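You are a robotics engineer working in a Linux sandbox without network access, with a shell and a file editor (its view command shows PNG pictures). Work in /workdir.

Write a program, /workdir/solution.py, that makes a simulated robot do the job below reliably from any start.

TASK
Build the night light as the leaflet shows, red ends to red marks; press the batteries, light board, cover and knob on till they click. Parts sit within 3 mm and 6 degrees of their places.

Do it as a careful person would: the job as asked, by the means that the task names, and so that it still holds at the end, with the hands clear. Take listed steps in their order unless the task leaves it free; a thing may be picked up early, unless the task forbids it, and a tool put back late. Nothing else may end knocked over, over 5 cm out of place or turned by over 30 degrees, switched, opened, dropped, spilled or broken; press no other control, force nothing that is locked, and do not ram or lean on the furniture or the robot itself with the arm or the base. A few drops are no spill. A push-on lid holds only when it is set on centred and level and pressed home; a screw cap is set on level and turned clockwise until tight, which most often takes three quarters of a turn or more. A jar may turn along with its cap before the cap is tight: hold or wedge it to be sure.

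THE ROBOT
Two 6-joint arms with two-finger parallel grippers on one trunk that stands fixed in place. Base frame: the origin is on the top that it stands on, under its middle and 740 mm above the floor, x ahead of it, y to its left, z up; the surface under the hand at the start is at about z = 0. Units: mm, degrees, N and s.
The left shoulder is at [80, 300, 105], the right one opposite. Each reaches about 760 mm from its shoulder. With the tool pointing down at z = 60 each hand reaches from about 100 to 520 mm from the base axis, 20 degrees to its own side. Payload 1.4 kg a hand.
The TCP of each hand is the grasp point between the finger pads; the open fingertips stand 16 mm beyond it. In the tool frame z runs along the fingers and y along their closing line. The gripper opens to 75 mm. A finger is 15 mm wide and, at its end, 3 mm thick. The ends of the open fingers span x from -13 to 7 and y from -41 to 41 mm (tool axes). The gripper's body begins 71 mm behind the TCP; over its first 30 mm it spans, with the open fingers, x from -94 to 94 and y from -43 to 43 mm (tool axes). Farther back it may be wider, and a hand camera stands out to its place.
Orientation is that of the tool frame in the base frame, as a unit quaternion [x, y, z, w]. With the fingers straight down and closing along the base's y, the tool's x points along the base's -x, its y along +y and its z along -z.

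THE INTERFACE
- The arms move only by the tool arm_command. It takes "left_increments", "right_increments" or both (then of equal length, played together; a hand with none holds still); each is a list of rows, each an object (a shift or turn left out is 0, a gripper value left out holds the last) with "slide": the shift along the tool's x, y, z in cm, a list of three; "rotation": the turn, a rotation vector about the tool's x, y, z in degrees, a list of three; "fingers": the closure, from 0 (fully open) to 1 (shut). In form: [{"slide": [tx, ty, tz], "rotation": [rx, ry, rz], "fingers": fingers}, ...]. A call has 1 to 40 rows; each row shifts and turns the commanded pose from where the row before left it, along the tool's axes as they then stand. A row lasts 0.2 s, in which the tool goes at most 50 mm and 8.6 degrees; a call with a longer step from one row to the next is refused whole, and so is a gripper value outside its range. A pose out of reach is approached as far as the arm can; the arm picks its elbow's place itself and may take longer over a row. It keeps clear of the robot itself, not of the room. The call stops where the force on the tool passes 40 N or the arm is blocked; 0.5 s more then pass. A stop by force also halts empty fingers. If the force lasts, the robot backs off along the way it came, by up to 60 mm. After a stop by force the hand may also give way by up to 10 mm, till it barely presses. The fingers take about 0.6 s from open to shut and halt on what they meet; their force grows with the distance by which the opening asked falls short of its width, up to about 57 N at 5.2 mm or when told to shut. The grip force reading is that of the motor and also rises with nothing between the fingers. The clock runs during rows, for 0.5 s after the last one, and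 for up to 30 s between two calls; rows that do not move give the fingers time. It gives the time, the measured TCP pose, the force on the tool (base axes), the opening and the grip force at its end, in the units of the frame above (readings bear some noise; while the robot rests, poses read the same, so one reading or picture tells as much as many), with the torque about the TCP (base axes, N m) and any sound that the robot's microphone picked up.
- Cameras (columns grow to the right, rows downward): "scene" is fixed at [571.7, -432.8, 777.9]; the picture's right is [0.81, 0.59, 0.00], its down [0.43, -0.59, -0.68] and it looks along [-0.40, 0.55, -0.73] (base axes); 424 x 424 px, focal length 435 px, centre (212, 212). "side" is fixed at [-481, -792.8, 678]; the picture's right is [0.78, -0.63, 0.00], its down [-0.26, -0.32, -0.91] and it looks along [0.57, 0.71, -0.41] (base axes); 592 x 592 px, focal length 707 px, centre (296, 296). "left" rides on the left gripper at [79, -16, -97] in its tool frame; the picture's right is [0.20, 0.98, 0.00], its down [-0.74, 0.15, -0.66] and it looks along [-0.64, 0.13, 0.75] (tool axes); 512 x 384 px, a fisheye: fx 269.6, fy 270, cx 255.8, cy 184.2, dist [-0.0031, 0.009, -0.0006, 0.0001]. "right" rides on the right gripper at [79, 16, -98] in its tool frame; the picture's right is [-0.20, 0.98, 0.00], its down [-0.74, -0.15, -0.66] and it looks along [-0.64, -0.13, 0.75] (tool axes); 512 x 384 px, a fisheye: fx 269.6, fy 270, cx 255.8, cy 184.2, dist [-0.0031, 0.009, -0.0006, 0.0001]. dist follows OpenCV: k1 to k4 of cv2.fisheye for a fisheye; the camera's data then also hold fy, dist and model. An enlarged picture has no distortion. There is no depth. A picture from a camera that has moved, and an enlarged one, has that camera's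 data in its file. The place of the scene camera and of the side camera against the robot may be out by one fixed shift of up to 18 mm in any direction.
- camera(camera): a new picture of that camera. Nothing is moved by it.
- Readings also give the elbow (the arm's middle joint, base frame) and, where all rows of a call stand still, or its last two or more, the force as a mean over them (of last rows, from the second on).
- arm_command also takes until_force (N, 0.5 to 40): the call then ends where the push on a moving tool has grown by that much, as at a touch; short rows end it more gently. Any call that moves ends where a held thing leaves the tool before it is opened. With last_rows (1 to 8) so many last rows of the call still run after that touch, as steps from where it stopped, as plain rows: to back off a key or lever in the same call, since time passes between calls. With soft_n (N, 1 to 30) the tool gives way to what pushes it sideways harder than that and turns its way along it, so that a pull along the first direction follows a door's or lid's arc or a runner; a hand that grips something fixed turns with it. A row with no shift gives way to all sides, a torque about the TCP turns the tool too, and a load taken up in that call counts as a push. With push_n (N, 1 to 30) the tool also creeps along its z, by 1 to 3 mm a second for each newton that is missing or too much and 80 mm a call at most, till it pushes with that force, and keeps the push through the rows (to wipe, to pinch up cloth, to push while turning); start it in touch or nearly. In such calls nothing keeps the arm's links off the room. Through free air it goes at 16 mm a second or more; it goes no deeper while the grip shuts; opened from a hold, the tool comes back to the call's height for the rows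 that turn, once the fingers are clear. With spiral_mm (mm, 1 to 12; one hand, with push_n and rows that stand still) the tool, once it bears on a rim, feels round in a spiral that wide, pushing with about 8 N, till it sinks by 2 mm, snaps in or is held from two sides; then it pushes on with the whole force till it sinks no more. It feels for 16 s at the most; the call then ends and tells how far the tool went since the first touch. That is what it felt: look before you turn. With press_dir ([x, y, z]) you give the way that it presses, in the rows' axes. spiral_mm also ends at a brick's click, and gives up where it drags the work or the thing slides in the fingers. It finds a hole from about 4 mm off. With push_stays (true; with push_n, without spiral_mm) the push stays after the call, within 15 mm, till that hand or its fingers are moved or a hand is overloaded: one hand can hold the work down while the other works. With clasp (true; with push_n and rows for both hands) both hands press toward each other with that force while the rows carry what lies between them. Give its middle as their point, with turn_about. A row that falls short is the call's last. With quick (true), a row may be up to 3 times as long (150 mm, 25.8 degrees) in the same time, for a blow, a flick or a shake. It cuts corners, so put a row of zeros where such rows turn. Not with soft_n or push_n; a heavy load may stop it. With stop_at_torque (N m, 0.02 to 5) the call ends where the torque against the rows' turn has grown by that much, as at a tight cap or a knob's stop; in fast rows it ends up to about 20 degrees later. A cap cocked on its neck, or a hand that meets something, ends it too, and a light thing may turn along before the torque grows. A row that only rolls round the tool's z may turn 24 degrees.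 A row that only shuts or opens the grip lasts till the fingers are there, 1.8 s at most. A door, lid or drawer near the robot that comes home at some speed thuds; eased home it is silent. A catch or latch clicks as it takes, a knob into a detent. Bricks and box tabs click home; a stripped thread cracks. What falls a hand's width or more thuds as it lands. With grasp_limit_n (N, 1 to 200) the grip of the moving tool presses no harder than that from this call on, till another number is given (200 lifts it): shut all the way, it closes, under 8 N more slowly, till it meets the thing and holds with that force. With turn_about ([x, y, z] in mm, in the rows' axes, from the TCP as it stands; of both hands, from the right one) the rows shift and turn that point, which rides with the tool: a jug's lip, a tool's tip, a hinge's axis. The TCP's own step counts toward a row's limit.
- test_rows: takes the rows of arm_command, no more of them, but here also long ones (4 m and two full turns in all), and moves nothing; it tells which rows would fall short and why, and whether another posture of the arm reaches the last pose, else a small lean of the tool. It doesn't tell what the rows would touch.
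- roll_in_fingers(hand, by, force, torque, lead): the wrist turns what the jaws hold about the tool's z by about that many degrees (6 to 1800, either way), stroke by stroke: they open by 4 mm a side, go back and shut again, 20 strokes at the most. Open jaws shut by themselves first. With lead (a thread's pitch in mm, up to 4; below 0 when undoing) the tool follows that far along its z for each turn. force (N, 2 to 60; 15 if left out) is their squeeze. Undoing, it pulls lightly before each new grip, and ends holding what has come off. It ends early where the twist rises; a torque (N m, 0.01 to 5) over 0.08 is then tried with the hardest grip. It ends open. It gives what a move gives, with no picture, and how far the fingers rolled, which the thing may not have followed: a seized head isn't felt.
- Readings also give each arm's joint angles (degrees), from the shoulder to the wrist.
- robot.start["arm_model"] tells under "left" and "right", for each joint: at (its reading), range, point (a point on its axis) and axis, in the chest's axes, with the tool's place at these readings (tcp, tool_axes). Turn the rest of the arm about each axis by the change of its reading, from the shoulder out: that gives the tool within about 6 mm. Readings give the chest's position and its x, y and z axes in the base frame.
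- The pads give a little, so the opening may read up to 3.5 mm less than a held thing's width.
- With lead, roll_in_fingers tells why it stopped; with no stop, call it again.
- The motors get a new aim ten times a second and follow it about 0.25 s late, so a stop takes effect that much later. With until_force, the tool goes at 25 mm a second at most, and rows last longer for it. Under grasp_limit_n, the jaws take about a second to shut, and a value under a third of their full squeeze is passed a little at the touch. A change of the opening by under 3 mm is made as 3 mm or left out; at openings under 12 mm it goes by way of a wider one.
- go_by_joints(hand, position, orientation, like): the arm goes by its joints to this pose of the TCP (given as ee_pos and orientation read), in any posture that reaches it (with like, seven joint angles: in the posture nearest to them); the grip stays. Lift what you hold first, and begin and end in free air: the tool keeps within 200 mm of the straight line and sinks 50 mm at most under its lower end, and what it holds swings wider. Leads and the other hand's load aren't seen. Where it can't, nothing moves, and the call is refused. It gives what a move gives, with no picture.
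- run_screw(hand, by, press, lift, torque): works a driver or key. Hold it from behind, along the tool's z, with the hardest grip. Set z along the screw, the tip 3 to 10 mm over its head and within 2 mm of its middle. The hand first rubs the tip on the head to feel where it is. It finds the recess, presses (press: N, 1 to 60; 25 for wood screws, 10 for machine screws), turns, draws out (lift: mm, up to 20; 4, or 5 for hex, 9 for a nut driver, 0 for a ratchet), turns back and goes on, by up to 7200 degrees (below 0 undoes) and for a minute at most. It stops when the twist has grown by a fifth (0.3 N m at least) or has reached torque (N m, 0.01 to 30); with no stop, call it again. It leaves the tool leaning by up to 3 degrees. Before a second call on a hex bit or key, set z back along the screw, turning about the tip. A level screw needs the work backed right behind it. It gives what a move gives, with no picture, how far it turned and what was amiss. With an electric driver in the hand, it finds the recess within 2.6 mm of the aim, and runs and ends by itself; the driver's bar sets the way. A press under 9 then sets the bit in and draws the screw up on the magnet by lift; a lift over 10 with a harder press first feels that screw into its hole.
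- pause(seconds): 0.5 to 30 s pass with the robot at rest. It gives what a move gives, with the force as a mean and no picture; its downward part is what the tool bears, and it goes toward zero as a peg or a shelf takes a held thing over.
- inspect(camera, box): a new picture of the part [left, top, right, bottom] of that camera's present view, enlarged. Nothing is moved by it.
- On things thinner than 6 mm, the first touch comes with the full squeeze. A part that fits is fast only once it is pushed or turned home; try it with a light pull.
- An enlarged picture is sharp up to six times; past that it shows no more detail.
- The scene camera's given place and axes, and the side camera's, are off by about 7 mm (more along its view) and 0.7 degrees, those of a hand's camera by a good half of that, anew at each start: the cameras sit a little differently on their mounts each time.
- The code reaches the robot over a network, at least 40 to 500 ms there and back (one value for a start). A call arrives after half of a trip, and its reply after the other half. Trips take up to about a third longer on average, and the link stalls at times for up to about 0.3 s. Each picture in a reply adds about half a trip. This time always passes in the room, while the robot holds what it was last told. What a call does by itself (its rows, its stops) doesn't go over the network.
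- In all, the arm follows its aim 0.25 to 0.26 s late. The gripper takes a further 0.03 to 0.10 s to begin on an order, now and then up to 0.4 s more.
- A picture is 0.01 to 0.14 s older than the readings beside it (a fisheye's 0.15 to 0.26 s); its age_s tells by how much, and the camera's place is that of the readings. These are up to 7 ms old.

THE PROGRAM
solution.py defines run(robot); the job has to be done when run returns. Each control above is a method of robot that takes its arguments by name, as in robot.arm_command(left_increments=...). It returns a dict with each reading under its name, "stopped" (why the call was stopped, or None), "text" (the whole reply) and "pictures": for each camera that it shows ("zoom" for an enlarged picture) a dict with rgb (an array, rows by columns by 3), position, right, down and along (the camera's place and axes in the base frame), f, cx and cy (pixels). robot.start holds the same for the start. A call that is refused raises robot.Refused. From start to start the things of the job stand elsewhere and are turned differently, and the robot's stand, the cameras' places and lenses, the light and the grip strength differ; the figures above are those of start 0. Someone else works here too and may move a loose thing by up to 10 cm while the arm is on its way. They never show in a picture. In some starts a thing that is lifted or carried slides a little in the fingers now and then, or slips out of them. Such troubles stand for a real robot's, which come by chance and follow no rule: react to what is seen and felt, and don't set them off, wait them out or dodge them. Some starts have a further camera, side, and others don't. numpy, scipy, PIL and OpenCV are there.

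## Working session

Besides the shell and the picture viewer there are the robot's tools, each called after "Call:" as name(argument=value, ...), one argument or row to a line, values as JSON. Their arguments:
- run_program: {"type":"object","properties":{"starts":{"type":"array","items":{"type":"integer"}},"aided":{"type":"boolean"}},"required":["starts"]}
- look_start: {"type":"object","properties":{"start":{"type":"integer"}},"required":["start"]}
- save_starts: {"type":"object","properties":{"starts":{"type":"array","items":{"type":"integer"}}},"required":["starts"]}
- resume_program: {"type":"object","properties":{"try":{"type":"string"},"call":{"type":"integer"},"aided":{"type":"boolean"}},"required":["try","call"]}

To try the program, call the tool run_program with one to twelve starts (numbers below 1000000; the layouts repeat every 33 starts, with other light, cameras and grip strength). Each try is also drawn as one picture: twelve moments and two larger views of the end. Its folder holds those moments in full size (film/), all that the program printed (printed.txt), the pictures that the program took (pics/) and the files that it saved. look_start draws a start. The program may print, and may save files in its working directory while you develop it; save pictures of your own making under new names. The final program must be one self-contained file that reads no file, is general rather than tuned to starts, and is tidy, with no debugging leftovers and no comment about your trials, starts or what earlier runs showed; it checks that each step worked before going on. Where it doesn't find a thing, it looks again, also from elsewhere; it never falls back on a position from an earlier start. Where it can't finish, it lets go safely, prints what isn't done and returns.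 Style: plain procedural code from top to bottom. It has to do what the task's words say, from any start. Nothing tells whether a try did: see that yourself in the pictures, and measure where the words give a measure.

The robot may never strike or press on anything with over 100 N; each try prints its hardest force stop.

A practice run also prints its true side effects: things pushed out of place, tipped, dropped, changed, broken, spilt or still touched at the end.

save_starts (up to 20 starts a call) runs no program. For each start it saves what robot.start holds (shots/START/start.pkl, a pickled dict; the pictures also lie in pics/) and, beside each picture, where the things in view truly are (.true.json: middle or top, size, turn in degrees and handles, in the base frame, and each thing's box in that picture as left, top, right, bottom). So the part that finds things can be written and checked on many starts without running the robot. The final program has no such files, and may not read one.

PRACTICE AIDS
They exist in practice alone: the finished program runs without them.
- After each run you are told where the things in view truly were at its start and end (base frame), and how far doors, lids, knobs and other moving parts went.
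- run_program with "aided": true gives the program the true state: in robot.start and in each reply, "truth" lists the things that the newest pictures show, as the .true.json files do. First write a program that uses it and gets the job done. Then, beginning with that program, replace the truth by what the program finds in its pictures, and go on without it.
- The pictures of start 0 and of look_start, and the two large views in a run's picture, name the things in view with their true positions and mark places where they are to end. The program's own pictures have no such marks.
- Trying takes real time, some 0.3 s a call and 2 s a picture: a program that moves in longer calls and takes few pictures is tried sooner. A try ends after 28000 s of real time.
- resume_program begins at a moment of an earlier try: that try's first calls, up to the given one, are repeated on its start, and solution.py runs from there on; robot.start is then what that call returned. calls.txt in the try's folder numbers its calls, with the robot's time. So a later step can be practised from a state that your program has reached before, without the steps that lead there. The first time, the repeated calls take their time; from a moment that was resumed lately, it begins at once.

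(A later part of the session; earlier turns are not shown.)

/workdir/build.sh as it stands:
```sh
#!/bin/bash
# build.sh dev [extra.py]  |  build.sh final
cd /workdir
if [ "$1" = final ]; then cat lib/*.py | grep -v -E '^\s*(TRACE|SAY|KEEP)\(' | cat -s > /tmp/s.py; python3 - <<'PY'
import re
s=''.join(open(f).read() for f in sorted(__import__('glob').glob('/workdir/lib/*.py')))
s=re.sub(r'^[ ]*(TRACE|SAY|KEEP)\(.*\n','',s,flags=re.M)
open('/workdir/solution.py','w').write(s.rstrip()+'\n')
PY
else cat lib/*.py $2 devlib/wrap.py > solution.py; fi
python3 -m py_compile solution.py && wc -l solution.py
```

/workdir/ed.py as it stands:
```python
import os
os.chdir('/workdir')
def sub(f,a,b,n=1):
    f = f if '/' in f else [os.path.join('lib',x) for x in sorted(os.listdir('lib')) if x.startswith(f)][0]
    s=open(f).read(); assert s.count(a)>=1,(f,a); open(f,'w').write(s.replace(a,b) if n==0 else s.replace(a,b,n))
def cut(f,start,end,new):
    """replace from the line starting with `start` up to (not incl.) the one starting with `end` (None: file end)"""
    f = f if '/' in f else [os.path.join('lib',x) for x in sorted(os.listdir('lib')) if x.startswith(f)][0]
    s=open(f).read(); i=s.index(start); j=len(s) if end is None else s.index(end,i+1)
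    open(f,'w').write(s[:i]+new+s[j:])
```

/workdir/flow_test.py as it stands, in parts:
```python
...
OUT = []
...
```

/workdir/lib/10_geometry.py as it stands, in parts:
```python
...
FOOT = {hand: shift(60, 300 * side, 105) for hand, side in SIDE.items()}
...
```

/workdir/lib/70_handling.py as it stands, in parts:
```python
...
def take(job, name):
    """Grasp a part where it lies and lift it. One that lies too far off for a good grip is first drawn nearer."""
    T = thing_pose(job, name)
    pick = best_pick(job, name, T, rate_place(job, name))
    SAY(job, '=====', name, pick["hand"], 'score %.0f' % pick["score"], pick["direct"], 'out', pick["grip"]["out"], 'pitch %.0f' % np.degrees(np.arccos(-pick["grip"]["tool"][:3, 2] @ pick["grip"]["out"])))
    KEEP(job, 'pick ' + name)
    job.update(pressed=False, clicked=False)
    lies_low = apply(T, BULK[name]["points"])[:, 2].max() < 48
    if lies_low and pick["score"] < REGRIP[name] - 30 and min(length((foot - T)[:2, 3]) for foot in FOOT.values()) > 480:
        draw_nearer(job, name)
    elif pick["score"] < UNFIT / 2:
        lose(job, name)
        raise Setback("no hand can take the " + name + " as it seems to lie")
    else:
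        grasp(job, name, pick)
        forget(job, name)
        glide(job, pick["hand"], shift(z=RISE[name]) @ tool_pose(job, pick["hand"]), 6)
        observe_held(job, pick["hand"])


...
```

```bash
cd /workdir && cat flow_test.py && cat devlib/exp12.py devlib/exp10.py devlib/wrap.py && cat tries.py
```

```text
"""Runs fit_part with a kinematic stand-in for the robot. flow_test.py MODE SEED starts..   MODE = all | flat | lean"""
exec(open('/workdir/lib.py').read())
from multiprocessing import Pool
OUT = []
def SAY(job, *a, only=True):
    if a[0] == '=====': OUT.append('%s:%s%s%s' % (a[1][:3], a[2][0], a[3][6:], '' if a[4] else '~'))
    if a[0] == '===== handover': OUT.append('H%s%s%s' % (a[2][0], a[3][6:], '' if a[4] else '~'))
    if a[0] == 'SETBACK': OUT.append('[%s]' % a[1])
    if a[0] == 'try' and a[1] in PANELS: OUT.append('' if a[2] == 'cover' and a[4] == 5 else '(%s%d)' % (a[2], a[4]))
_print = print
def print(*a, **k): pass
WIDTH = [0]
def send(job, hand, joints, opening=None, **options):
    arm = job['arms'][hand]; arm['aim'] = np.array(joints[-1]); arm['q'] = arm['aim'] - 0.17 * np.clip((arm['aim'] - arm['q']) / 0.25, -1, 1)
    if opening is not None: arm['opening'] = opening or WIDTH[0]
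    return True
real_grasp = grasp
def grasp(job, name, pick): WIDTH[0] = pick['grip']['width']; real_grasp(job, name, pick)
def observe(job, hand, name): job['doubt'][:] = 0; return True
def observe_held(*a): pass
def press(job, hand, point): job['clicked'] = True
class Fake: Refused = ZeroDivisionError
def make_job(s, seed):
    rng = np.random.default_rng(seed * 100 + s); st = pickle.load(open(f'shots/{s}/start.pkl', 'rb')); L = layout(s)
    job = {'robot': Fake, 'clicked': False, 'pressed': False, 'last seen': {}, 'random': rng, 'anchors': {}, 'fitted': dict(RACKED), 'goals': dict(PLACES), 'state': np.zeros(44 + 6 * len(MODELS)), 'doubt': np.zeros((44 + 6 * len(MODELS),) * 2), 'arms': {}}
    for h in SIDE:
        p = st['pictures'].get(h) or pickle.load(open('shots/0/start.pkl', 'rb'))['pictures'][h]; lens = prepare(p)
        m = inv(read_pose(st if h in st['pictures'] else pickle.load(open('shots/0/start.pkl', 'rb')), h)) @ lens['camera']
        job['arms'][h] = {'q': PARKED[h] * 1.0, 'aim': PARKED[h] * 1.0, 'holds': None, 'tried': [], 'opening': 75, 'droop': np.zeros(6), 'force': 0, 'lens': lens, 'mount': m}
        if seed: job['state'][ARM_PART[h][:6]] = rng.normal(0, 1, 6) * [1.5, 1.5, 1.5, 2.5, 2.5, 2.5]
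    for n, T in L.items():
        if n not in PANELS: job['anchors'][n] = T
    for n in ['leaflet', *MARKS]:
        if n not in L: job['anchors'][n] = shift(1200, 0, 0)
    job['known ground'] = np.vstack([[T[:2, 3] for h in SIDE for T in (FOOT[h], FOOT[h] @ shift(-70, -30 * SIDE[h]))], [st[h + '_ee_pos'][:2] for h in SIDE], [T[:2, 3] for n, T in L.items()]])
    return job
def sim(a):
    mode, seed, s = a
    job = make_job(s, seed); OUT.clear(); t = time.time(); rng = job['random']
    names = list(PLACES)
    if mode != 'all':
        k = 5 + rng.integers(4)
        for n in names[:k]:
            mark_fitted(job, n, *PLACES[n])
        name = names[k]; names = [name]; R = thing_pose(job, 'rack')
        for _ in range(200):
            if mode == 'flat': T = R @ shift(rng.normal(0, 50), RACKED[name][1][1, 3] + rng.normal(0, 60), 2) @ turn(Z, rng.normal(0, 25)) @ turn(X, rng.choice([-90, 90]))
            else: T = R @ shift(rng.normal(0, 30), RACKED[name][1][1, 3] + rng.normal(0, 30), rng.choice([2, 8])) @ turn(Z, rng.normal(0, 15)) @ turn(X, rng.uniform(-65, 65))
            forget(job, name); room = surroundings(job, 'left'); P = apply(T, np.vstack([load_balls(name, np.eye(4))[:, :3]]))
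            free = np.maximum.reduceat(P @ room['planes'][:, :3].T + room['planes'][:, 3], room['first'], axis=1).min()
            if mode == 'flat' and free < 0 and rng.random() < 0.2:
                T = shift(z=19) @ T; free = np.maximum.reduceat((P + (0, 0, 19.2)) @ room['planes'][:, :3].T + room['planes'][:, 3], room['first'], axis=1).min()
            if free > 0: break
        expect(job, name, T, spread(0, 0)); OUT.append('d=%d z=%d tilt=%d' % (min(length(T[:2, 3] - FOOT[h][:2, 3]) for h in SIDE), T[2, 3], np.degrees(np.arcsin(abs(T[2, 1])))))
    try:
        for name in names: fit_part(job, name)
    except Trouble as e: OUT.append('**' + str(e))
    _print('%2d' % s, ' '.join(o for o in OUT if o)[:260], '%.0fs' % (time.time() - t), flush=True)
if __name__ == '__main__':
    with Pool(2) as p: p.map(sim, [(sys.argv[1], int(sys.argv[2]), s) for s in ([int(a) for a in sys.argv[3:]] or range(33))], 1)


# ---------------------------------------------------------------- only some parts (practice only): the board is taken and laid down
def run(robot):
    job = begin(robot)
    for hand in SIDE:
        raise_hand(job, hand); find_mount(job, hand)
    survey(job)
    for name in ('board',):
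        try:
            fit_part(job, name); print('fitted', name, end='; ')
        except Trouble as trouble:
            print('Stopped:', trouble); break
    for hand in SIDE: park(job, hand)


# ---------------------------------------------------------------- poke harness (practice only): the press in the grip is left out
plain_press = press
def press(job, hand, point):
    if job['arms'][hand]['holds'] in BATTERIES:
        SAY(job, 'PRESS LEFT OUT'); job['pressed'] = True; return
    plain_press(job, hand, point)
def run(robot):
    job = begin(robot)
    for hand in SIDE:
        raise_hand(job, hand); find_mount(job, hand)
    survey(job)
    KEEP(job, 'surveyed')
    for name in list(PLACES)[:2]:
        try:
            fit_part(job, name); print('fitted', name, end='; ')
        except Trouble as trouble:
            print('Stopped:', trouble); break
    for hand in SIDE: park(job, hand)


# ---------------------------------------------------------------- development wrapper
import pickle, time, traceback, sys
np.set_printoptions(precision=1, suppress=True, linewidth=200)
TRUE = {'lamp base': 'base', 'slotted cover': 'cover', 'panel rack': 'rack', 'light board': 'board', 'battery': 'first battery', 'dimmer knob': 'knob', 'battery rest': 'rest', 'leaflet': 'leaflet', **{p + ' panel': p for p in PANELS}}
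SAID = open('said.txt', 'w')
DEV = {'n': 0, 'traces': []}
def true_pose(t):
    return shift(*t['centre'][:2], t['foot_top_z'][0] + (7.1 if t['name'] == 'battery' else 0)) @ turn(Z, t['yaw'])
class Logged:
    def __init__(self, robot):
        self.r = robot; self.log = []; self.start = robot.start; self.Refused = robot.Refused; self.calls = 0; self.last = robot.start
        self.log.append(('start', {}, self.strip(robot.start), 0))
    def strip(self, r):
        d = {k: v for k, v in r.items() if k != 'pictures'}
        d['pictures'] = {k: {a: b for a, b in p.items() if a != 'rgb'} for k, p in r.get('pictures', {}).items()}
        return d
    def __getattr__(self, name):
        f = getattr(self.r, name)
        def call(**kw):
            t = time.time()
            r = f(**kw)
            self.calls += 1; self.last = r
            self.log.append((name, kw, self.strip(r), time.time() - t))
            return r
        return call
def SAY(job, *a, only=True):
    if not only: return
    r = job['robot']
    t = [e[2]['time_s'] for e in r.log[-8:] if 'time_s' in e[2]]
    print('[%d %.0fs]' % (r.calls, t[-1] if t else -1), *a, file=SAID, flush=True)
def overlay(pic, model, poses, others):
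    im = cv2.cvtColor(np.ascontiguousarray(pic['rgb']), cv2.COLOR_RGB2BGR)
    for T, c in poses:
        try:
            s = outline_samples(pic, model, T, others, 6.0)
            for u, v in project(pic, apply(T, s['P'])): cv2.circle(im, (int(round(u * 8)), int(round(v * 8))), 6, c, -1, cv2.LINE_AA, 3)
        except Exception: pass
    return im
def TRACE(job, tag, model, pic, T, fit, others, label):
    DEV['n'] += 1
    SAY(job, '  #%d %s %s share %.2f n %d odd %.0f moved' % (DEV['n'], tag, label, fit['share'], fit['count'], fit.get('oddness', -1)), gap(T, fit['pose']))
    im = overlay(pic, model, [(T, (255, 0, 255)), (fit['pose'], (0, 255, 0))], others)
    cv2.putText(im, '%d %s %s %.2f' % (DEV['n'], tag, label, fit['share']), (4, 16), 0, 0.55, (0, 255, 255), 2)
    cv2.imwrite('t%03d.jpg' % DEV['n'], im, [cv2.IMWRITE_JPEG_QUALITY, 80])
    DEV['traces'].append({'n': DEV['n'], 'call': job['robot'].calls, 'tag': tag, 'name': label, 'T': T, 'fit': fit, 'q': {h: a['q'] for h, a in job['arms'].items()},
                          'mount': {h: a['mount'] for h, a in job['arms'].items()}, 'tone': pic['tone'],
                          'others': [(next((k for k, m in MODELS.items() if m is o), 'hand'), P) for o, P in others],
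                          'opening': {h: a['opening'] for h, a in job['arms'].items()}})
def KEEP(job, tag):
    DEV.setdefault('jobs', {})[(job['robot'].calls, tag)] = pickle.dumps({k: ({h: {a: ({x: y for x, y in b.items() if isinstance(x, str) and x not in ('rgb', 'feature', 'balanced')} if a == 'lens' else b) for a, b in arm.items()} for h, arm in v.items()} if k == 'arms' else v) for k, v in job.items() if k not in ('robot', 'fixed')})
real_run = run
def run(robot):
    r = Logged(robot); t = time.process_time()
    try:
        real_run(r)
    except Exception:
        traceback.print_exc(file=sys.stdout)
    finally:
        print('calls', r.calls, 'cpu %.0f' % (time.process_time() - t))
        pickle.dump({'log': r.log, **DEV}, open('log.pkl', 'wb'))
import glob,re,sys
for run in sorted(glob.glob('runs/'+sys.argv[1])):
    out=[];cur=None
    for l in open(run+'/said.txt'):
        m=re.search(r'===== (first battery|second battery|\w+) (left|right) score (\S+) (\w+) .* pitch (\d+)',l)
        if m: out.append('%s:%s%s%s'%(m[1][:3],m[2][0],m[5],'' if m[4]=='True' else '~'))
        m=re.search(r'\] try .* (\w+) \(',l)
        if m: out[-1]+= 'R' if m[1]=='rack' else '|'
        if 'handover' in l: out.append('H')
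        if 'SETBACK' in l: out.append('!')
        if 'DROPPED' in l: out.append('D')
    print(run[5:],' '.join(out))
```

```bash
cd /workdir && cp -r lib /tmp/lib_c11
python3 - <<'E'
from ed import *
sub('70','for foot in FOOT.values()) > 480','for foot in FOOT.values()) > 440')
sub('./flow_test.py',"job['doubt'][:] = 0; return True","job['doubt'][:] = 0; return {'miss': np.zeros(6)}")
sub('./flow_test.py',"    if a[0] == 'SETBACK'","    if a[0] == '===== touch': OUT.append('T' + a[2][0])\n    if a[0] == 'SETBACK'")
E
timeout 560 python3 flow_test.py all 1 2>&1 | sort -n
```

```text
 0 fir:l128 sec:l130 boa:l-62~ boa:l132 cov:l144 kno:l146 wav:l140 (cover0) hil:r136 (cover1) mou:l123 (cover0) sun:l125 (cover0) 16s
 1 fir:l132 sec:l124 boa:l132 cov:l146 kno:l146 wav:l140 (cover0) hil:l136 (cover0) mou:l134 (cover0) sun:r120 (cover0) 11s
 2 fir:l109 sec:l128 boa:l124 cov:l146 kno:l138 wav:l140 (cover1) hil:l133 (cover1) mou:r119 (cover0) sun:r120 (cover0) 11s
 3 fir:l-18~ fir:r120 sec:l-5~ sec:l144 boa:l112 cov:l3~ cov:l144 kno:l146 wav:l140 (cover1) hil:l130 (cover1) mou:l121 (cover0) sun:l99 (cover0) 22s
 4 fir:l131 sec:l100 boa:l3~ boa:l132 cov:l146 kno:l146 wav:r140 (cover1) hil:l125 (cover0) mou:l123 (cover0) sun:l125 (cover0) 17s
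 5 fir:l139 sec:l146 boa:l130 cov:l137 kno:l146 wav:l140 (cover0) hil:l127 (cover1) mou:l86 (cover1) sun:l73 (cover0) 12s
 6 fir:l87 sec:r142 boa:r128 cov:l146 kno:l146 wav:l127 (cover0) hil:r127 (cover0) mou:r120 (cover0) sun:r125 (cover0) 13s
 7 fir:l146 sec:l146 boa:l132 cov:l146 kno:l146 wav:l140 (cover0) hil:l130 (cover0) mou:l123 (cover0) sun:l130 (cover0) 13s
 8 fir:l62 sec:r146 boa:r132 cov:r146 kno:r138 wav:r140 (cover1) hil:r133 (cover1) mou:r123 (cover0) sun:r141 (cover1) 12s
 9 fir:l3~ fir:r143 sec:r134 boa:l1~ boa:r130 cov:r146 kno:l134 wav:r140 (cover0) hil:r136 (cover0) mou:r131 (cover0) sun:r126 (cover0) 17s
10 fir:l134 sec:l146 boa:l3~ boa:l132 cov:l125 kno:l146 wav:l140 (cover0) hil:l136 (cover1) mou:l123 (cover0) sun:l141 (cover1) 12s
11 fir:l146 sec:l128 boa:l133 cov:l146 kno:l146 wav:r140 (cover0) hil:r133 (cover0) mou:r123 (cover0) sun:r133 (cover0) 12s
12 fir:l134 sec:r79 boa:r132 cov:r146 kno:r146 wav:r140 (cover0) hil:r136 (cover0) mou:r134 (cover0) sun:r135 (cover0) 13s
13 fir:l130 sec:r146 boa:l-2~ boa:l127 cov:r144 kno:r138 wav:r140 (cover0) hil:r136 (cover0) mou:r132 (cover1) sun:r141 (cover1) 17s
14 fir:r143 sec:r141 boa:r132 cov:r144 kno:l138 wav:r140 (cover0) hil:r136 (cover0) mou:r120 (cover0) sun:r116 (cover0) 14s
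15 fir:l-76~ fir:l144 sec:l134 boa:l-1940 Tl boa:l-87~ boa:l132 cov:l144 kno:l146 wav:l140 (cover0) hil:l130 (cover0) mou:l123 (cover0) sun:l134 (cover0) 17s
16 fir:l133 sec:l-7~ sec:r144 boa:r126 cov:l146 kno:l146 wav:r140 (cover1) hil:l119 (cover0) mou:l109 (cover0) sun:l94 (cover0) 17s
17 fir:l3~ fir:l134 sec:l3~ sec:r144 boa:r132 cov:r146 kno:l125 wav:r140 (cover0) hil:r136 (cover0) mou:r126 (cover0) sun:r112 (cover0) 19s
18 fir:l137 sec:l130 boa:l-9~ boa:l130 cov:l138 kno:l142 wav:l138 (cover0) hil:l127 (cover0) mou:l97 (cover0) sun:l57 (cover0) 11s
19 fir:l114 sec:l133 boa:l128 cov:l144 kno:l146 wav:r140 (cover0) hil:r134 (cover0) mou:r126 (cover0) sun:l108 (cover0) 13s
20 fir:r126 sec:l120 boa:r76 cov:r146 kno:r144 wav:r140 (cover0) hil:r136 (cover0) mou:r128 (cover0) sun:r115 (cover0) 13s
21 fir:r143 sec:l141 boa:r132 cov:r144 kno:l146 wav:r140 (cover0) hil:r136 (cover0) mou:r123 (cover1) sun:r101 (cover0) 11s
22 fir:r146 sec:r92 boa:r84 cov:r146 kno:l103 wav:r140 (cover0) hil:r136 (cover0) mou:r124 (cover0) sun:r141 (cover0) 13s
23 fir:l136 sec:r135 boa:l116 cov:r146 kno:r146 wav:r140 (cover0) hil:r136 (cover1) mou:r124 (cover1) sun:r129 (cover1) 13s
24 fir:l118 sec:l146 boa:l-13~ boa:l132 cov:l146 kno:l146 wav:l140 (cover0) hil:l130 (cover1) mou:r103 (cover1) sun:r106 (cover1) 10s
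25 fir:l86 sec:l146 boa:l132 cov:l141 kno:l146 wav:r140 (cover0) hil:r130 (cover0) mou:r123 (cover0) sun:r134 (cover0) 11s
26 fir:l146 sec:l141 boa:l132 cov:l146 kno:l146 wav:r140 (cover1) hil:r130 (cover0) mou:r122 (cover0) sun:r138 (cover1) 14s
27 fir:r107 sec:l134 boa:r-2~ boa:r132 cov:l102 kno:r141 wav:r140 (cover0) hil:r135 (cover0) mou:r129 (cover0) sun:r115 (cover0) 13s
28 fir:l3~ fir:l146 sec:l115 boa:l132 cov:l146 kno:l146 wav:l140 (cover0) hil:l130 (cover0) mou:l123 (cover0) sun:l138 (cover0) 19s
29 fir:l134 sec:r146 boa:r130 cov:r146 kno:r146 wav:r140 (cover0) hil:r133 (cover0) mou:r102 (cover1) sun:l76 (cover0) 13s
30 fir:l130 sec:r16 boa:l125 cov:r120 kno:l146 wav:r140 (cover0) hil:r136 (cover0) mou:r112 (cover0) sun:r94 (cover0) 13s
31 fir:l118 sec:l62 boa:l128 cov:l146 kno:l146 wav:l140 (cover0) hil:l135 (cover0) mou:l123 (cover0) sun:l134 (cover0) 11s
32 fir:l84 sec:l132 boa:l130 cov:l144 kno:l146 wav:r140 (cover0) hil:r133 (cover0) mou:l123 (cover0) sun:r134 (cover0) 12s
```

```bash
cd /workdir && ./build.sh dev && ls runs | tail -5
```

```text
2294 solution.py
038_start82
038_start83
039_start15
039_start48
039_start81
```

Call:
run_program(
  starts=[81,83,48,71],
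  aided=true,
)

```text
start 81: the program ran to its end; ended at 641 s after 341 calls; force stops 0; side effects: none; picture: runs/040_start81/film.png
truly, at the start (base frame, mm): lamp base middle [438.0, 168.0, 27.0], turned 120.0 degrees; wave panel middle [189.0, 1.0, 31.0], turned -110.0 degrees; hill panel middle [232.0, -14.0, 43.0], turned -110.0 degrees; mountain panel middle [275.0, -30.0, 56.0], turned -110.0 degrees; sun panel middle [317.0, -45.0, 70.0], turned -110.0 degrees; battery middle [721.0, 329.0, 7.0], turned -170.0 degrees; battery middle [529.0, 324.0, 7.0], turned 156.0 degrees; light board middle [646.0, 245.0, 8.0], turned 105.0 degrees; slotted cover middle [393.0, 430.0, 22.0], turned -63.0 degrees; dimmer knob middle [510.0, 278.0, 9.0], turned 151.0 degrees; panel rack middle [254.0, -22.0, 10.0], turned -110.0 degrees; leaflet middle [549.0, -101.0, 133.0], turned -136.0 degrees; battery rest middle [629.0, 474.0, 7.0], turned -45.0 degrees
truly, at the end (base frame, mm): lamp base middle [437.0, 169.0, 27.0], turned 120.0 degrees; wave panel middle [435.0, 168.0, 65.0], turned -60.0 degrees; hill panel middle [426.0, 162.0, 77.0], turned -60.0 degrees; mountain panel middle [416.0, 157.0, 90.0], turned -60.0 degrees; sun panel middle [406.0, 151.0, 104.0], turned -60.0 degrees; battery middle [441.0, 218.0, 27.0], turned 120.0 degrees; battery middle [482.0, 149.0, 27.0], turned 120.0 degrees; light board middle [421.0, 159.0, 24.0], turned 121.0 degrees; slotted cover middle [437.0, 169.0, 32.0], turned 120.0 degrees; dimmer knob middle [461.0, 183.0, 51.0], turned -45.0 degrees; panel rack middle [253.0, -22.0, 10.0], turned -110.0 degrees
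The night light is built.
calls 341 cpu 39

start 83: the program ran to its end; ended at 897 s after 491 calls; force stops 0; side effects: none; picture: runs/040_start83/film.png
truly, at the start (base frame, mm): lamp base middle [348.0, -186.0, 27.0], turned -77.0 degrees; wave panel middle [188.0, -426.0, 31.0], turned -81.0 degrees; hill panel middle [233.0, -419.0, 43.0], turned -81.0 degrees; mountain panel middle [279.0, -412.0, 56.0], turned -81.0 degrees; sun panel middle [323.0, -405.0, 70.0], turned -81.0 degrees; battery middle [455.0, 208.0, 7.0], turned -147.0 degrees; battery middle [222.0, 337.0, 7.0], turned -121.0 degrees; light board middle [308.0, 33.0, 8.0], turned -1.0 degrees; slotted cover middle [160.0, -14.0, 22.0], turned 152.0 degrees; dimmer knob middle [367.0, 241.0, 9.0], turned 145.0 degrees; battery rest middle [260.0, 230.0, 7.0], turned 0.0 degrees; panel rack middle [256.0, -415.0, 10.0], turned -81.0 degrees; leaflet middle [578.0, -92.0, 133.0], turned -93.0 degrees
truly, at the end (base frame, mm): lamp base middle [348.0, -187.0, 27.0], turned -78.0 degrees; wave panel middle [351.0, -186.0, 65.0], turned -78.0 degrees; hill panel middle [361.0, -184.0, 77.0], turned -78.0 degrees; mountain panel middle [372.0, -181.0, 90.0], turned -78.0 degrees; sun panel middle [383.0, -179.0, 104.0], turned 103.0 degrees; battery middle [329.0, -232.0, 27.0], turned -77.0 degrees; battery middle [312.0, -154.0, 27.0], turned -78.0 degrees; light board middle [367.0, -183.0, 24.0], turned -77.0 degrees; slotted cover middle [348.0, -187.0, 32.0], turned -78.0 degrees; dimmer knob middle [321.0, -193.0, 51.0], turned 68.0 degrees; battery rest middle [260.0, 230.0, 7.0], turned 0.0 degrees; panel rack middle [256.0, -415.0, 10.0], turned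 -81.0 degrees
The night light is built.
calls 491 cpu 68

start 48: the program ran to its end; ended at 848 s after 411 calls; force stops 0; side effects: none; picture: runs/040_start48/film.png
truly, at the start (base frame, mm): lamp base middle [438.0, 168.0, 27.0], turned 120.0 degrees; wave panel middle [189.0, 1.0, 31.0], turned -110.0 degrees; hill panel middle [232.0, -14.0, 43.0], turned -110.0 degrees; mountain panel middle [275.0, -30.0, 56.0], turned -110.0 degrees; sun panel middle [317.0, -45.0, 70.0], turned -110.0 degrees; battery middle [721.0, 329.0, 7.0], turned -170.0 degrees; battery middle [529.0, 324.0, 7.0], turned 156.0 degrees; light board middle [646.0, 245.0, 8.0], turned 105.0 degrees; slotted cover middle [393.0, 430.0, 22.0], turned -63.0 degrees; dimmer knob middle [510.0, 278.0, 9.0], turned 151.0 degrees; panel rack middle [254.0, -22.0, 10.0], turned -110.0 degrees; leaflet middle [549.0, -101.0, 133.0], turned -136.0 degrees; battery rest middle [629.0, 474.0, 7.0], turned -45.0 degrees
truly, at the end (base frame, mm): lamp base middle [439.0, 168.0, 27.0], turned 121.0 degrees; wave panel middle [436.0, 166.0, 65.0], turned -59.0 degrees; hill panel middle [427.0, 160.0, 77.0], turned -59.0 degrees; mountain panel middle [418.0, 155.0, 90.0], turned -59.0 degrees; sun panel middle [408.0, 149.0, 104.0], turned -59.0 degrees; battery middle [442.0, 216.0, 27.0], turned 121.0 degrees; battery middle [484.0, 148.0, 27.0], turned 121.0 degrees; light board middle [423.0, 158.0, 24.0], turned 121.0 degrees; slotted cover middle [439.0, 168.0, 32.0], turned 121.0 degrees; dimmer knob middle [463.0, 182.0, 51.0], turned 163.0 degrees; panel rack middle [253.0, -22.0, 10.0], turned -110.0 degrees
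Trying again: the second battery slipped out of the fingers
Trying again: the mountain slipped out of the fingers
Trying again: no hand can take the mountain as it seems to lie
Trying again: the right hand found no way
Trying again: the mountain is not where it was
The night light is built.
calls 411 cpu 80

start 71: the program ran to its end; ended at 613 s after 299 calls; force stops 0; side effects: none; picture: runs/040_start71/film.png
truly, at the start (base frame, mm): lamp base middle [420.0, 281.0, 27.0], turned -83.0 degrees; wave panel middle [137.0, -129.0, 31.0], turned -56.0 degrees; hill panel middle [175.0, -103.0, 43.0], turned -56.0 degrees; mountain panel middle [213.0, -77.0, 56.0], turned -56.0 degrees; sun panel middle [249.0, -51.0, 70.0], turned -56.0 degrees; battery middle [396.0, 571.0, 7.0], turned 98.0 degrees; battery middle [186.0, 410.0, 7.0], turned 145.0 degrees; light board middle [488.0, 462.0, 8.0], turned -107.0 degrees; slotted cover middle [277.0, 98.0, 22.0], turned 96.0 degrees; dimmer knob middle [412.0, 476.0, 9.0], turned 30.0 degrees; battery rest middle [260.0, 530.0, 7.0], turned 0.0 degrees; panel rack middle [194.0, -90.0, 10.0], turned -56.0 degrees
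truly, at the end (base frame, mm): lamp base middle [420.0, 281.0, 27.0], turned -82.0 degrees; wave panel middle [422.0, 282.0, 65.0], turned -82.0 degrees; hill panel middle [433.0, 283.0, 77.0], turned -83.0 degrees; mountain panel middle [444.0, 285.0, 90.0], turned -82.0 degrees; sun panel middle [455.0, 286.0, 104.0], turned -82.0 degrees; battery middle [397.0, 238.0, 28.0], turned -83.0 degrees; battery middle [387.0, 317.0, 28.0], turned -83.0 degrees; light board middle [439.0, 284.0, 24.0], turned -82.0 degrees; slotted cover middle [420.0, 281.0, 32.0], turned -82.0 degrees; dimmer knob middle [392.0, 277.0, 51.0], turned -49.0 degrees; battery rest middle [260.0, 530.0, 7.0], turned 0.0 degrees; panel rack middle [195.0, -88.0, 10.0], turned -56.0 degrees
The night light is built.
calls 299 cpu 38
```

```bash
cd /workdir && ls runs/040_start83 | grep -v '^t[0-9]' && ls runs/040_start83/film | head -30 && cat runs/040_start83/printed.txt && python3 tries.py '040_*'
```

```text
calls.txt
film
film.png
log.pkl
pics
printed.txt
said.txt
solution.py
00_0s.png
01_36s.png
02_64s.png
03_108s.png
04_160s.png
05_203s.png
06_288s.png
07_371s.png
08_517s.png
09_710s.png
10_794s.png
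11_897s.png
The night light is built.
calls 491 cpu 68
040_start48 fir:l10| sec:l45~ ! sec:l35| boa:l0 boa:l0 boa:l25| cov:l10| kno:l0| wav:l10| hil:l10| mou:l20 ! mou:l20 ! mou:l0~ H ! H ! H H| sun:l25|
040_start71 fir:l0| sec:l0| boa:l5| cov:l10| kno:l0| wav:l5| hil:l10| mou:l20| sun:l20|
040_start81 fir:l10| sec:l45~ sec:l20| boa:l0 boa:l0 boa:l20| cov:l5| kno:l0| wav:l10| hil:l10| mou:l20| sun:l25|
040_start83 fir:l0~ fir:r15| sec:l0~ sec:r10| boa:r0|||||| boa:r20| cov:r0| kno:l30|| wav:r0| hil:r0| mou:r0| sun:r20|
```

View /workdir/runs/040_start83/film.png

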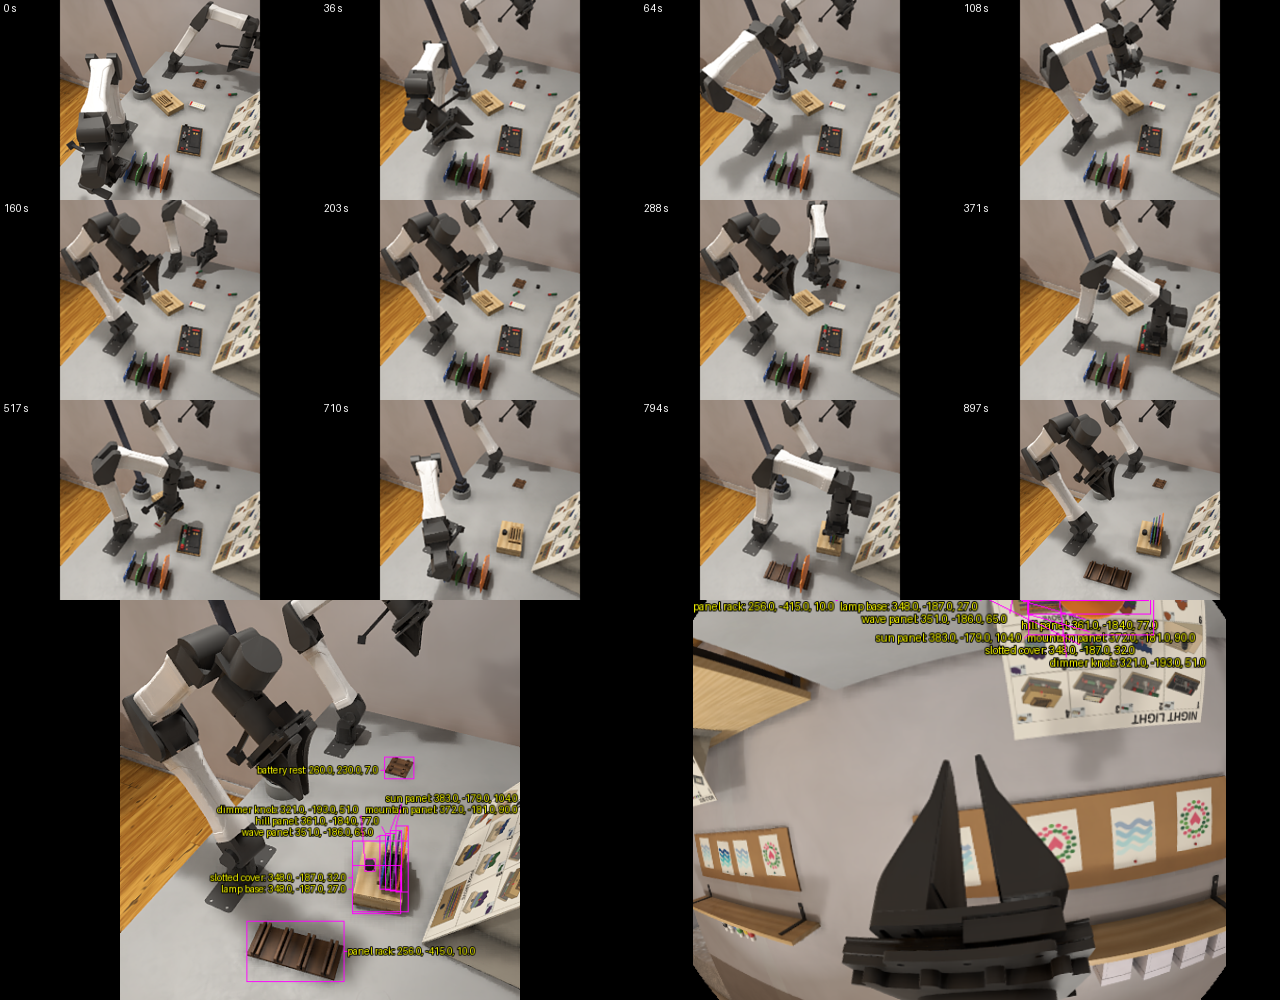

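```bash
cd /workdir && awk '/===== board/{f=1} /===== cover/{f=0} f' runs/040_start83/said.txt | cut -c1-170
```

```text
[161 347s] ===== board right score 132 True out [0. 0. 1.] pitch 0
[163 352s]   #46 observe board share 0.94 n 295 odd 2 moved [ 0.6 -0.7  0.8  0.7 -0.   0.1]
[165 353s]   #47 observe board share 0.93 n 330 odd 1 moved [-0.2  0.2  0.3  0.5  0.  -0. ]
[167 357s] closed board 35.0 [-1.2 -0.5 -2.6 -0.2 -0.3  0.3]
[169 359s]   #48 held board share 0.91 n 273 odd -1 moved [-0.8 -0.   0.5  0.4 -0.  -0.1]
[171 364s]   #49 observe base share 0.91 n 331 odd 1 moved [ 0.4  0.5  0.3 -0.1 -0.  -0.3]
[172 364s]   #50 held board share 0.91 n 270 odd -1 moved [-0.  -0.   0.1  0.4  0.  -0.1]
[174 367s]   #51 observe base share 0.84 n 261 odd 1 moved [-0.4 -0.2  0.2 -0.1  0.  -0. ]
[179 373s]     unsettled [ 0.3  0.2 -0.9 -0.  -0.  -0.1]
[179 373s] try board base (0, 0) 0
[180 375s] down board [-0.3  0.1  1.1  0.   0.1  0. ] [0.5 0.  0.9]
[187 389s]   pressed 36 False [-2.  -0.7 34.3]
[190 392s]   #52 held board share 0.99 n 293 odd -1 moved [-0.1 -0.  -0.   0.2  0.1 -0.1]
[192 394s]   #53 observe base share 0.84 n 239 odd 1 moved [-0.5  0.2 -0.  -0.  -0.1  0.2]
[197 400s]     unsettled [ 0.1  0.1 -0.9 -0.1 -0.1 -0.1]
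[197 400s] try board base (0, 0) 0
[198 402s] down board [ 0.4 -1.   0.9  0.3 -0.1  0. ] [-0.  -0.1  2.8]
[204 413s]   pressed 31 False [ 0.  -0.9 30.9]
[207 417s]   #54 held board share 0.99 n 286 odd -1 moved [ 0.  -0.1 -0.   0.1 -0.  -0.1]
[209 418s]   #55 observe base share 0.87 n 253 odd 1 moved [-0.2 -0.8  0.2 -0.1 -0.  -0. ]
[210 420s] try board base (0, 1.3) 0
[211 422s] down board [ 0.4  0.8  0.7  0.   0.1 -0.1] [1.4 0.7 3.3]
[218 435s]   pressed 36 False [-1.4 -0.8 35.6]
[221 439s]   #56 held board share 0.99 n 294 odd -1 moved [ 0.  -0.1 -0.   0.  -0.  -0.1]
[223 440s]   #57 observe base share 0.87 n 264 odd 1 moved [ 0.1  0.6  0.1 -0.1 -0.  -0. ]
[226 444s] try board base (0, -1.3) 0
[227 446s] down board [ 0.2 -1.2  1.1  0.4 -0.  -0.1] [ 0.2 -0.2  0.6]
[233 458s]   pressed 31 False [ 0.6 -0.4 30.8]
[236 461s]   #58 held board share 0.98 n 293 odd -1 moved [ 0.  -0.1 -0.   0.  -0.  -0. ]
[238 463s]   #59 observe base share 0.85 n 257 odd 2 moved [ 1.1 -0.4  0.  -0.  -0.1 -0.3]
[239 464s] try board base (1.5, 0.7) 0
[240 466s] down board [0.9 0.7 1.6 0.2 0.1 0. ] [0.7 0.1 2.6]
[247 480s]   pressed 36 False [-1.7 -0.3 34.9]
[250 483s]   #60 held board share 0.98 n 291 odd -1 moved [-0.  -0.1 -0.   0.   0.  -0. ]
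[252 485s]   #61 observe base share 0.86 n 251 odd 1 moved [-0.1  0.4 -0.  -0.1 -0.1 -0.5]
[254 487s] try board base (-1.5, -0.7) 0
[255 489s] down board [-0.8 -0.7  0.9  0.1  0.   0.1] [0.3 0.  1. ]
[262 503s]   pressed 36 False [-0.1 -0.1 35.6]
[265 509s] halt board [ 220.6 -187.1    0. ]
[267 517s]   #62 held board share 0.80 n 238 odd -1 moved [ 0.1 -0.1 -0.1  0.1 -0.1  0. ]
[278 533s]   #63 observe board share 0.98 n 266 odd 1 moved [-2.5  0.1 -0.   0.3 -0.3 -0. ]
[278 533s] ===== board right score 120 True out [0. 0. 1.] pitch 20
[281 543s]   #64 observe board share 0.87 n 286 odd 3 moved [ 0.2 -0.5  2.1 -0.5 -0.5 -0. ]
[283 547s] closed board 35.0 [ 0.3  0.5  0.1 -0.4  0.2 -0.1]
[285 549s]   #65 held board share 0.84 n 233 odd -1 moved [ 0.3 -0.1  1.3 -0.4  0.1 -0.3]
[288 561s]   #66 observe base share 0.97 n 289 odd 3 moved [ 1.  -0.8 -0.6 -0.1  0.5  0. ]
[290 562s]   #67 observe base share 0.95 n 309 odd 3 moved [ 0.1 -0.7  0.5 -0.1  0.4 -0. ]
[291 562s]   #68 held board share 0.88 n 237 odd -1 moved [ 0.4 -0.4  0.8 -1.4 -0.7 -0.3]
[293 564s]   #69 observe base share 0.97 n 347 odd 2 moved [-0.2 -0.2  0.2 -0.1  0.4 -0. ]
[298 570s]     unsettled [ 0.1 -0.5 -0.5  0.1 -0.  -0. ]
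[298 570s] try board base (0, 0) 0
[299 572s] down board [-0.4  0.3  2.8  0.4  0.1  0.1] [0.3 1.1 3.3]
[302 578s]   pressed 16 True [ 3.7  3.7 18. ]
[307 585s]   #70 observe board share 0.84 n 235 odd 6 moved [ 0.6 -0.9  2.  -1.8 -1.5  0.2]
```

```bash
cd /workdir && awk '/===== mountain/{f=1} /===== sun/{f=0} f' runs/040_start48/said.txt | cut -c1-170
```

```text
[281 517s] ===== mountain left score 123 True out [0. 0. 1.] pitch 20
[283 522s]   #76 observe rack share 0.79 n 216 odd 6 moved [ 1.1 -0.8 -0.7 -0.   0.7 -0.1]
[285 526s] closed mountain 3.1 [ 0.4  0.6 -0.4 -0.2  0.4  0.1]
[287 528s]   #77 held mountain share 0.82 n 66 odd -1 moved [-0.3 -0.1 -0.3 -0.   0.  -0. ]
[288 533s]   STOPPED stopped in row 14 (left hand): the held thing left the tool; the commanded pose is now the measured one 0.0
[288 533s] SETBACK the mountain slipped out of the fingers
[290 535s]   fallen mountain [(0.069, array([357., 210.,  72.])), (0.073, array([354., 211.,  90.])), (0.057, array([369., 186.,   9.])), (0.055, array([305., 147.,  55.]
[291 535s]   #78 found 0.80 True mountain share 0.79 n 52 odd 3 moved [ 14.7  55.8  18.7  12.6  24.7 -31.5]
[293 545s]   #79 UNSEEN mountain share 0.12 n 20 odd -1 moved [ -0.7 -15.2   9.3   0.2   2.    4.3]
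[295 550s]   #80 UNSEEN mountain share 0.02 n 4 odd -1 moved [  6.5 -16.3  -6.6  -1.6  -2.7   5.2]
[298 562s]   fallen mountain [(0.17, array([263., 157.,  12.])), (0.166, array([345., 148.,  12.])), (0.164, array([347., 151.,  12.])), (0.156, array([273., 184.,  36.])
[299 562s]   #81 found 0.91 True mountain share 0.85 n 115 odd 0 moved [  7.8 -14.4  10.5  -4.4  -1.5   1.7]
[301 568s]   #82 observe mountain share 0.87 n 131 odd 2 moved [ 0.6  4.6  2.3  0.3 -0.2  0.2]
[301 568s] ===== mountain left score -1952 True out [0. 0. 1.] pitch 20
[301 568s] SETBACK no hand can take the mountain as it seems to lie
[304 580s]   fallen mountain [(0.274, array([263., 177.,   4.])), (0.251, array([349., 209.,  12.])), (0.245, array([356., 176.,   3.])), (0.244, array([355., 176.,   3.]
[305 580s]   #83 found 0.91 True mountain share 0.95 n 160 odd 0 moved [ 0.8  3.4  4.9 -2.8  2.7 -3.2]
[307 587s]   #84 observe mountain share 0.96 n 174 odd 1 moved [-0.6 -1.4 -0.6 -0.4  0.2 -0.2]
[307 587s] ===== mountain left score -199 False out [ 0. -1.  0.] pitch 0
[309 593s]   #85 observe mountain share 0.98 n 123 odd 3 moved [-0.4 -0.  -0.3  0.5 -0.4  0.5]
[313 600s]     unsettled [ 0.7  0.1  1.1 -0.1  0.   0.2]
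[314 601s] closed mountain 58.8 [ 0.8 -0.9  0.9  0.   0.2  0.1]
[316 603s]   #86 held mountain share 1.00 n 91 odd -1 moved [ 0.  -0.1  0.3  0.2  0.4  0.2]
[317 615s] ===== handover mountain right score -8 True out [0. 0. 1.]
[318 615s]   #87 held mountain share 0.95 n 86 odd -1 moved [-0.   0.   0.1 -0.   0.4  0.2]
[320 622s]   #88 observe mountain share 0.68 n 70 odd 17 moved [-37.5  24.1  -1.    6.6   3.7  -0.3]
[321 637s] SETBACK the right hand found no way
[322 645s] ===== handover mountain right score -162 False out [1. 0. 0.]
[323 645s]   #89 held mountain share 1.00 n 91 odd -1 moved [ 0.   0.   0.  -0.1  0.4  0.2]
[325 650s]   #90 UNSEEN mountain share 0.50 n 52 odd -1 moved [ 8.3 -3.6 11.6 -1.9 -0.4 -0.3]
[326 656s] SETBACK the mountain is not where it was
[327 667s] ===== handover mountain right score -162 False out [-1.  0.  0.]
[328 667s]   #91 held mountain share 1.00 n 90 odd -1 moved [ 0.1 -0.1  0.  -0.2  0.4  0.1]
[330 672s]   #92 observe mountain share 0.83 n 86 odd 16 moved [ -8.2 -10.4 -25.4   0.7  -3.2   2.6]
[332 678s]   #93 observe mountain share 0.76 n 94 odd 2 moved [ 1.3 -3.  -3.6 -0.5 -0.1  0.8]
[334 682s] closed mountain 3.1 [ 2.1 -0.8 -0.6  0.1  0.3  0.2]
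[339 692s]   #94 held mountain share 0.91 n 86 odd -1 moved [ 0.3  0.1  0.   0.  -0.  -0.1]
[340 702s] ===== handover mountain left score 117 True out [0. 0. 1.]
[341 702s]   #95 held mountain share 0.56 n 53 odd -1 moved [-0.3  0.1 -0.   0.1  0.2 -0. ]
[343 706s]   #96 observe mountain share 0.77 n 63 odd 10 moved [  2.  -16.   -7.5   0.2   1.4  -1.8]
[345 715s]   #97 UNSEEN mountain share 0.52 n 76 odd -1 moved [-2.2 -3.8  0.7 -1.2  1.   0.2]
[348 727s]   #98 observe mountain share 0.94 n 127 odd 2 moved [ 0.6 -2.3  2.7 -0.   0.2  0.2]
[353 743s] closed mountain 3.1 [-0.6 -0.6 -0.6  0.1  0.   0. ]
[358 754s]   #99 held mountain share 0.54 n 55 odd -1 moved [ 0.9  0.1  0.8 -0.  -0.  -0. ]
[360 760s]   #100 observe cover share 0.99 n 143 odd 1 moved [ 0.7 -0.9  0.3 -0.  -0.2  0.1]
[361 760s]   #101 held mountain share 0.98 n 99 odd -1 moved [-0.2  0.   0.6  0.   0.1 -0. ]
[363 763s]   #102 observe cover share 1.00 n 139 odd 0 moved [ 0.5 -0.2  0.2  0.1 -0.1 -0. ]
[368 770s]     unsettled [-0.6 -0.7  0.2 -0.  -0.  -0. ]
[368 770s] try mountain cover (0, 0) 0
[369 772s] down mountain [-4.8  0.3 12.9] [ 1.6 -0.6  0.4]
[370 774s] down mountain [ 0.1 -0.6 11.4] [ 2.1 -1.7  0.7]
[371 775s] down mountain [ 0.6 -0.9 11.1] [-0.5 -0.4  0.1]
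[372 777s] down mountain [ 0.4 -0.3  7.8] [-2.8  1.2  0.2]
[373 779s] down mountain [-0.7  0.9 -0.5] [-1.9  0.8 -0. ]
[377 784s]   #103 observe mountain share 0.98 n 110 odd 0 moved [-0.2 -0.  -0.2  0.1  0.1 -0.3]
```

```bash
cd /workdir && cat lib/55_motion.py && python3 calls.py runs/040_start83 right 164 169 | cut -c1-220
```

```text
# ---------------------------------------------------------------- moving

FRICTION = 0.18
STIFFNESS = np.array([80, 80, 80, 10, 10, 10])


class Trouble(Exception):
    """The job cannot be finished."""


class Setback(Exception):
    """A step did not work; it is to be planned anew."""


def read_pose(reply, hand):
    return pose(Rotation.from_quat(reply[hand + "_orientation"]).as_matrix(), reply[hand + "_ee_pos"])


def take_readings(job, reply):
    for hand, arm in job["arms"].items():
        arm["read"] = read_pose(reply, hand)
        arm["q"] = solve_joints(arm["read"], hand)
        arm["opening"] = reply[hand + "_opening"]
        arm["force"] = np.array(reply.get(hand + "_mean force", reply[hand + "_force"]))
    heard = str(reply.get("heard"))
    job["clicked"] = (job["clicked"] or "snap" in heard or "click" in heard) and "pop" not in heard


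def send(job, hand, joints, opening=None, **options):
    """Command the arm through these joint angles. Tells whether it went through all of them."""
    arm = job["arms"][hand]
    aims = np.vstack([arm["aim"], joints])
    poses = frames(aims, hand)[-1]
    rows = [{"slide": (step[:3] / 10).tolist(), "rotation": step[3:].tolist()} for step in gap(poses[:-1], poses[1:]).round(6)]
    if opening is not None:
        rows[0]["fingers"] = float(np.clip(1 - opening / 75, 0, 1))
    for k in range(0, len(rows), 40):
        reply = job["robot"].arm_command(**{hand + "_increments": rows[k:k + 40]}, **options)
        take_readings(job, reply)
        short = re.search(r"as far as the arm can: row (\d+)", reply["text"])
        arm["aim"] = arm["q"] if reply["stopped"] else aims[k + int(short[1]) - 1 if short else min(k + 40, len(rows))]
        SAY(job, '  STOPPED', reply["stopped"] or short, arm["opening"], only=reply["stopped"] or short)
        if arm["holds"] and arm["opening"] < 0.4 * arm["width"] and not job["clicked"]:
            name, arm["holds"] = arm["holds"], None
            job["last seen"][name] = held_pose(job, hand)[:3, 3]
            forget(job, name)
            raise Setback("the " + name + " slipped out of the fingers")
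        if reply["stopped"] or short:
            return False
    return True


def learn_droop(arm, moved):
    """In free air a joint trails its aim by its droop, and by its friction in the way that it moved."""
    lag = arm["aim"] - arm["q"]
    droop = arm["droop"] + 0.6 * ramp(np.abs(moved), 0.1, 0.3) * (lag - FRICTION * np.sign(moved) - arm["droop"])
    arm["droop"] = np.clip(np.clip(droop, lag - 1.5 * FRICTION, lag + 1.5 * FRICTION), -2.5, 2.5)


def glide(job, hand, goal, stride=10.0, free=True, opening=None, bias=0.0, **options):
    """Move the tool straight to a true pose, by at most stride mm a row. bias is added to the aims of the joints."""
    arm, start = job["arms"][hand], tool_pose(job, hand)
    step, before = gap(start, goal), arm["q"]
    count = int(max(length(step[:3]) / stride, length(step[3:]) / 3)) + 1
    path = true_joints(arm_errors(job, hand), start @ nudge(step * np.arange(1, count + 1)[:, None] / count), hand)
    path += arm["droop"] + bias + FRICTION * np.clip((path - before) / 0.25, -1, 1)
    lead = np.linspace(arm["aim"], path[0], 2 + int(np.abs(path[0] - arm["aim"]).max() / 3))[1:-1]
    through = send(job, hand, np.vstack([lead, path, path[-1], path[-1]]), opening, **options)
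    if free and through:
        learn_droop(arm, arm["q"] - before)
    return through


def settle(job, hand, goal, within=0.7, point=(0, 0, 0), tries=5):
    """Steer by the readings until a point of the tool is where it is at the true pose goal."""
    for _ in range(tries):
        miss = gap(tool_pose(job, hand) @ shift(*point), goal @ shift(*point))
        if length(miss[:3]) < within and length(miss[3:]) < 0.8:
            return True
        glide(job, hand, goal)
    SAY(job, '    unsettled', miss)
    return False


def swing(job, hand, stops, stride=35.0, **options):
    """Move by the joints through these stops. Tells whether the arm got there."""
    arm, joints = job["arms"][hand], []
    q = arm["aim"]
    for stop in np.array(stops) + arm["droop"]:
        path = frames(np.linspace(q, stop, 41), hand)[-1]
        steps = gap(path[:-1], path[1:])
        count = int(1.5 * 40 * max(length(steps[:, :3]).max() / stride, length(steps[:, 3:]).max() / 8)) + 1
        ease = np.arange(1, count + 1) / count
        joints += list(q + (stop - q) * (ease ** 2 * (3 - 2 * ease))[:, None])
        moved, q = stop - q, stop
    if send(job, hand, np.array(joints + joints[-1:]), **options):
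        learn_droop(arm, moved / 5)
    return np.abs(q - arm["q"]).max() < 4


def arm_balls(job, hand, opening=None):
    """Balls that cover a hand and what it holds."""
    arm = job["arms"][hand]
    balls = hand_balls(hand, max(arm["opening"], opening or 0))
    return np.vstack([balls, load_balls(arm["holds"], arm["grip"])]) if arm["holds"] else balls


def travel(job, hand, goal, opening=None):
    """Go round whatever is in the way to the joint angles goal. Tells whether the arm got there."""
    for _ in range(3):
        stops = route(job, hand, goal, arm_balls(job, hand, opening), surroundings(job, hand))
        if stops and swing(job, hand, stops, 25.0 if job["arms"][hand]["holds"] else 40.0, opening=opening):
            return True
    return False


def park(job, hand):
    return holds_out(job, hand) or length(job["arms"][hand]["q"] - PARKED[hand]) < 3 or travel(job, hand, PARKED[hand])


def set_fingers(job, hand, opening, **options):
    send(job, hand, [job["arms"][hand]["aim"]] * 3, opening, **options)


def yielding(job, hand, force, point):
    """By how many degrees the aims of the joints must lead them to press with this force at a point of the tool."""
    places = (frames(job["arms"][hand]["q"] + 0.01 * np.eye(7, 6, -1), hand)[-1] @ shift(*point))[:, :3, 3]
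    levers = (places[1:] - places[0]) / np.radians(0.01) / 1000
    return np.degrees(levers @ force / STIFFNESS)

Traceback (most recent call last):
  File "/workdir/calls.py", line 3, in <module>
    d=pickle.load(open('runs/%s/log.pkl'%sys.argv[1],'rb'))
                  ~~~~^^^^^^^^^^^^^^^^^^^^^^^^^^^^^^^^^^^^
FileNotFoundError: [Errno 2] No such file or directory: 'runs/runs/040_start83/log.pkl'
```

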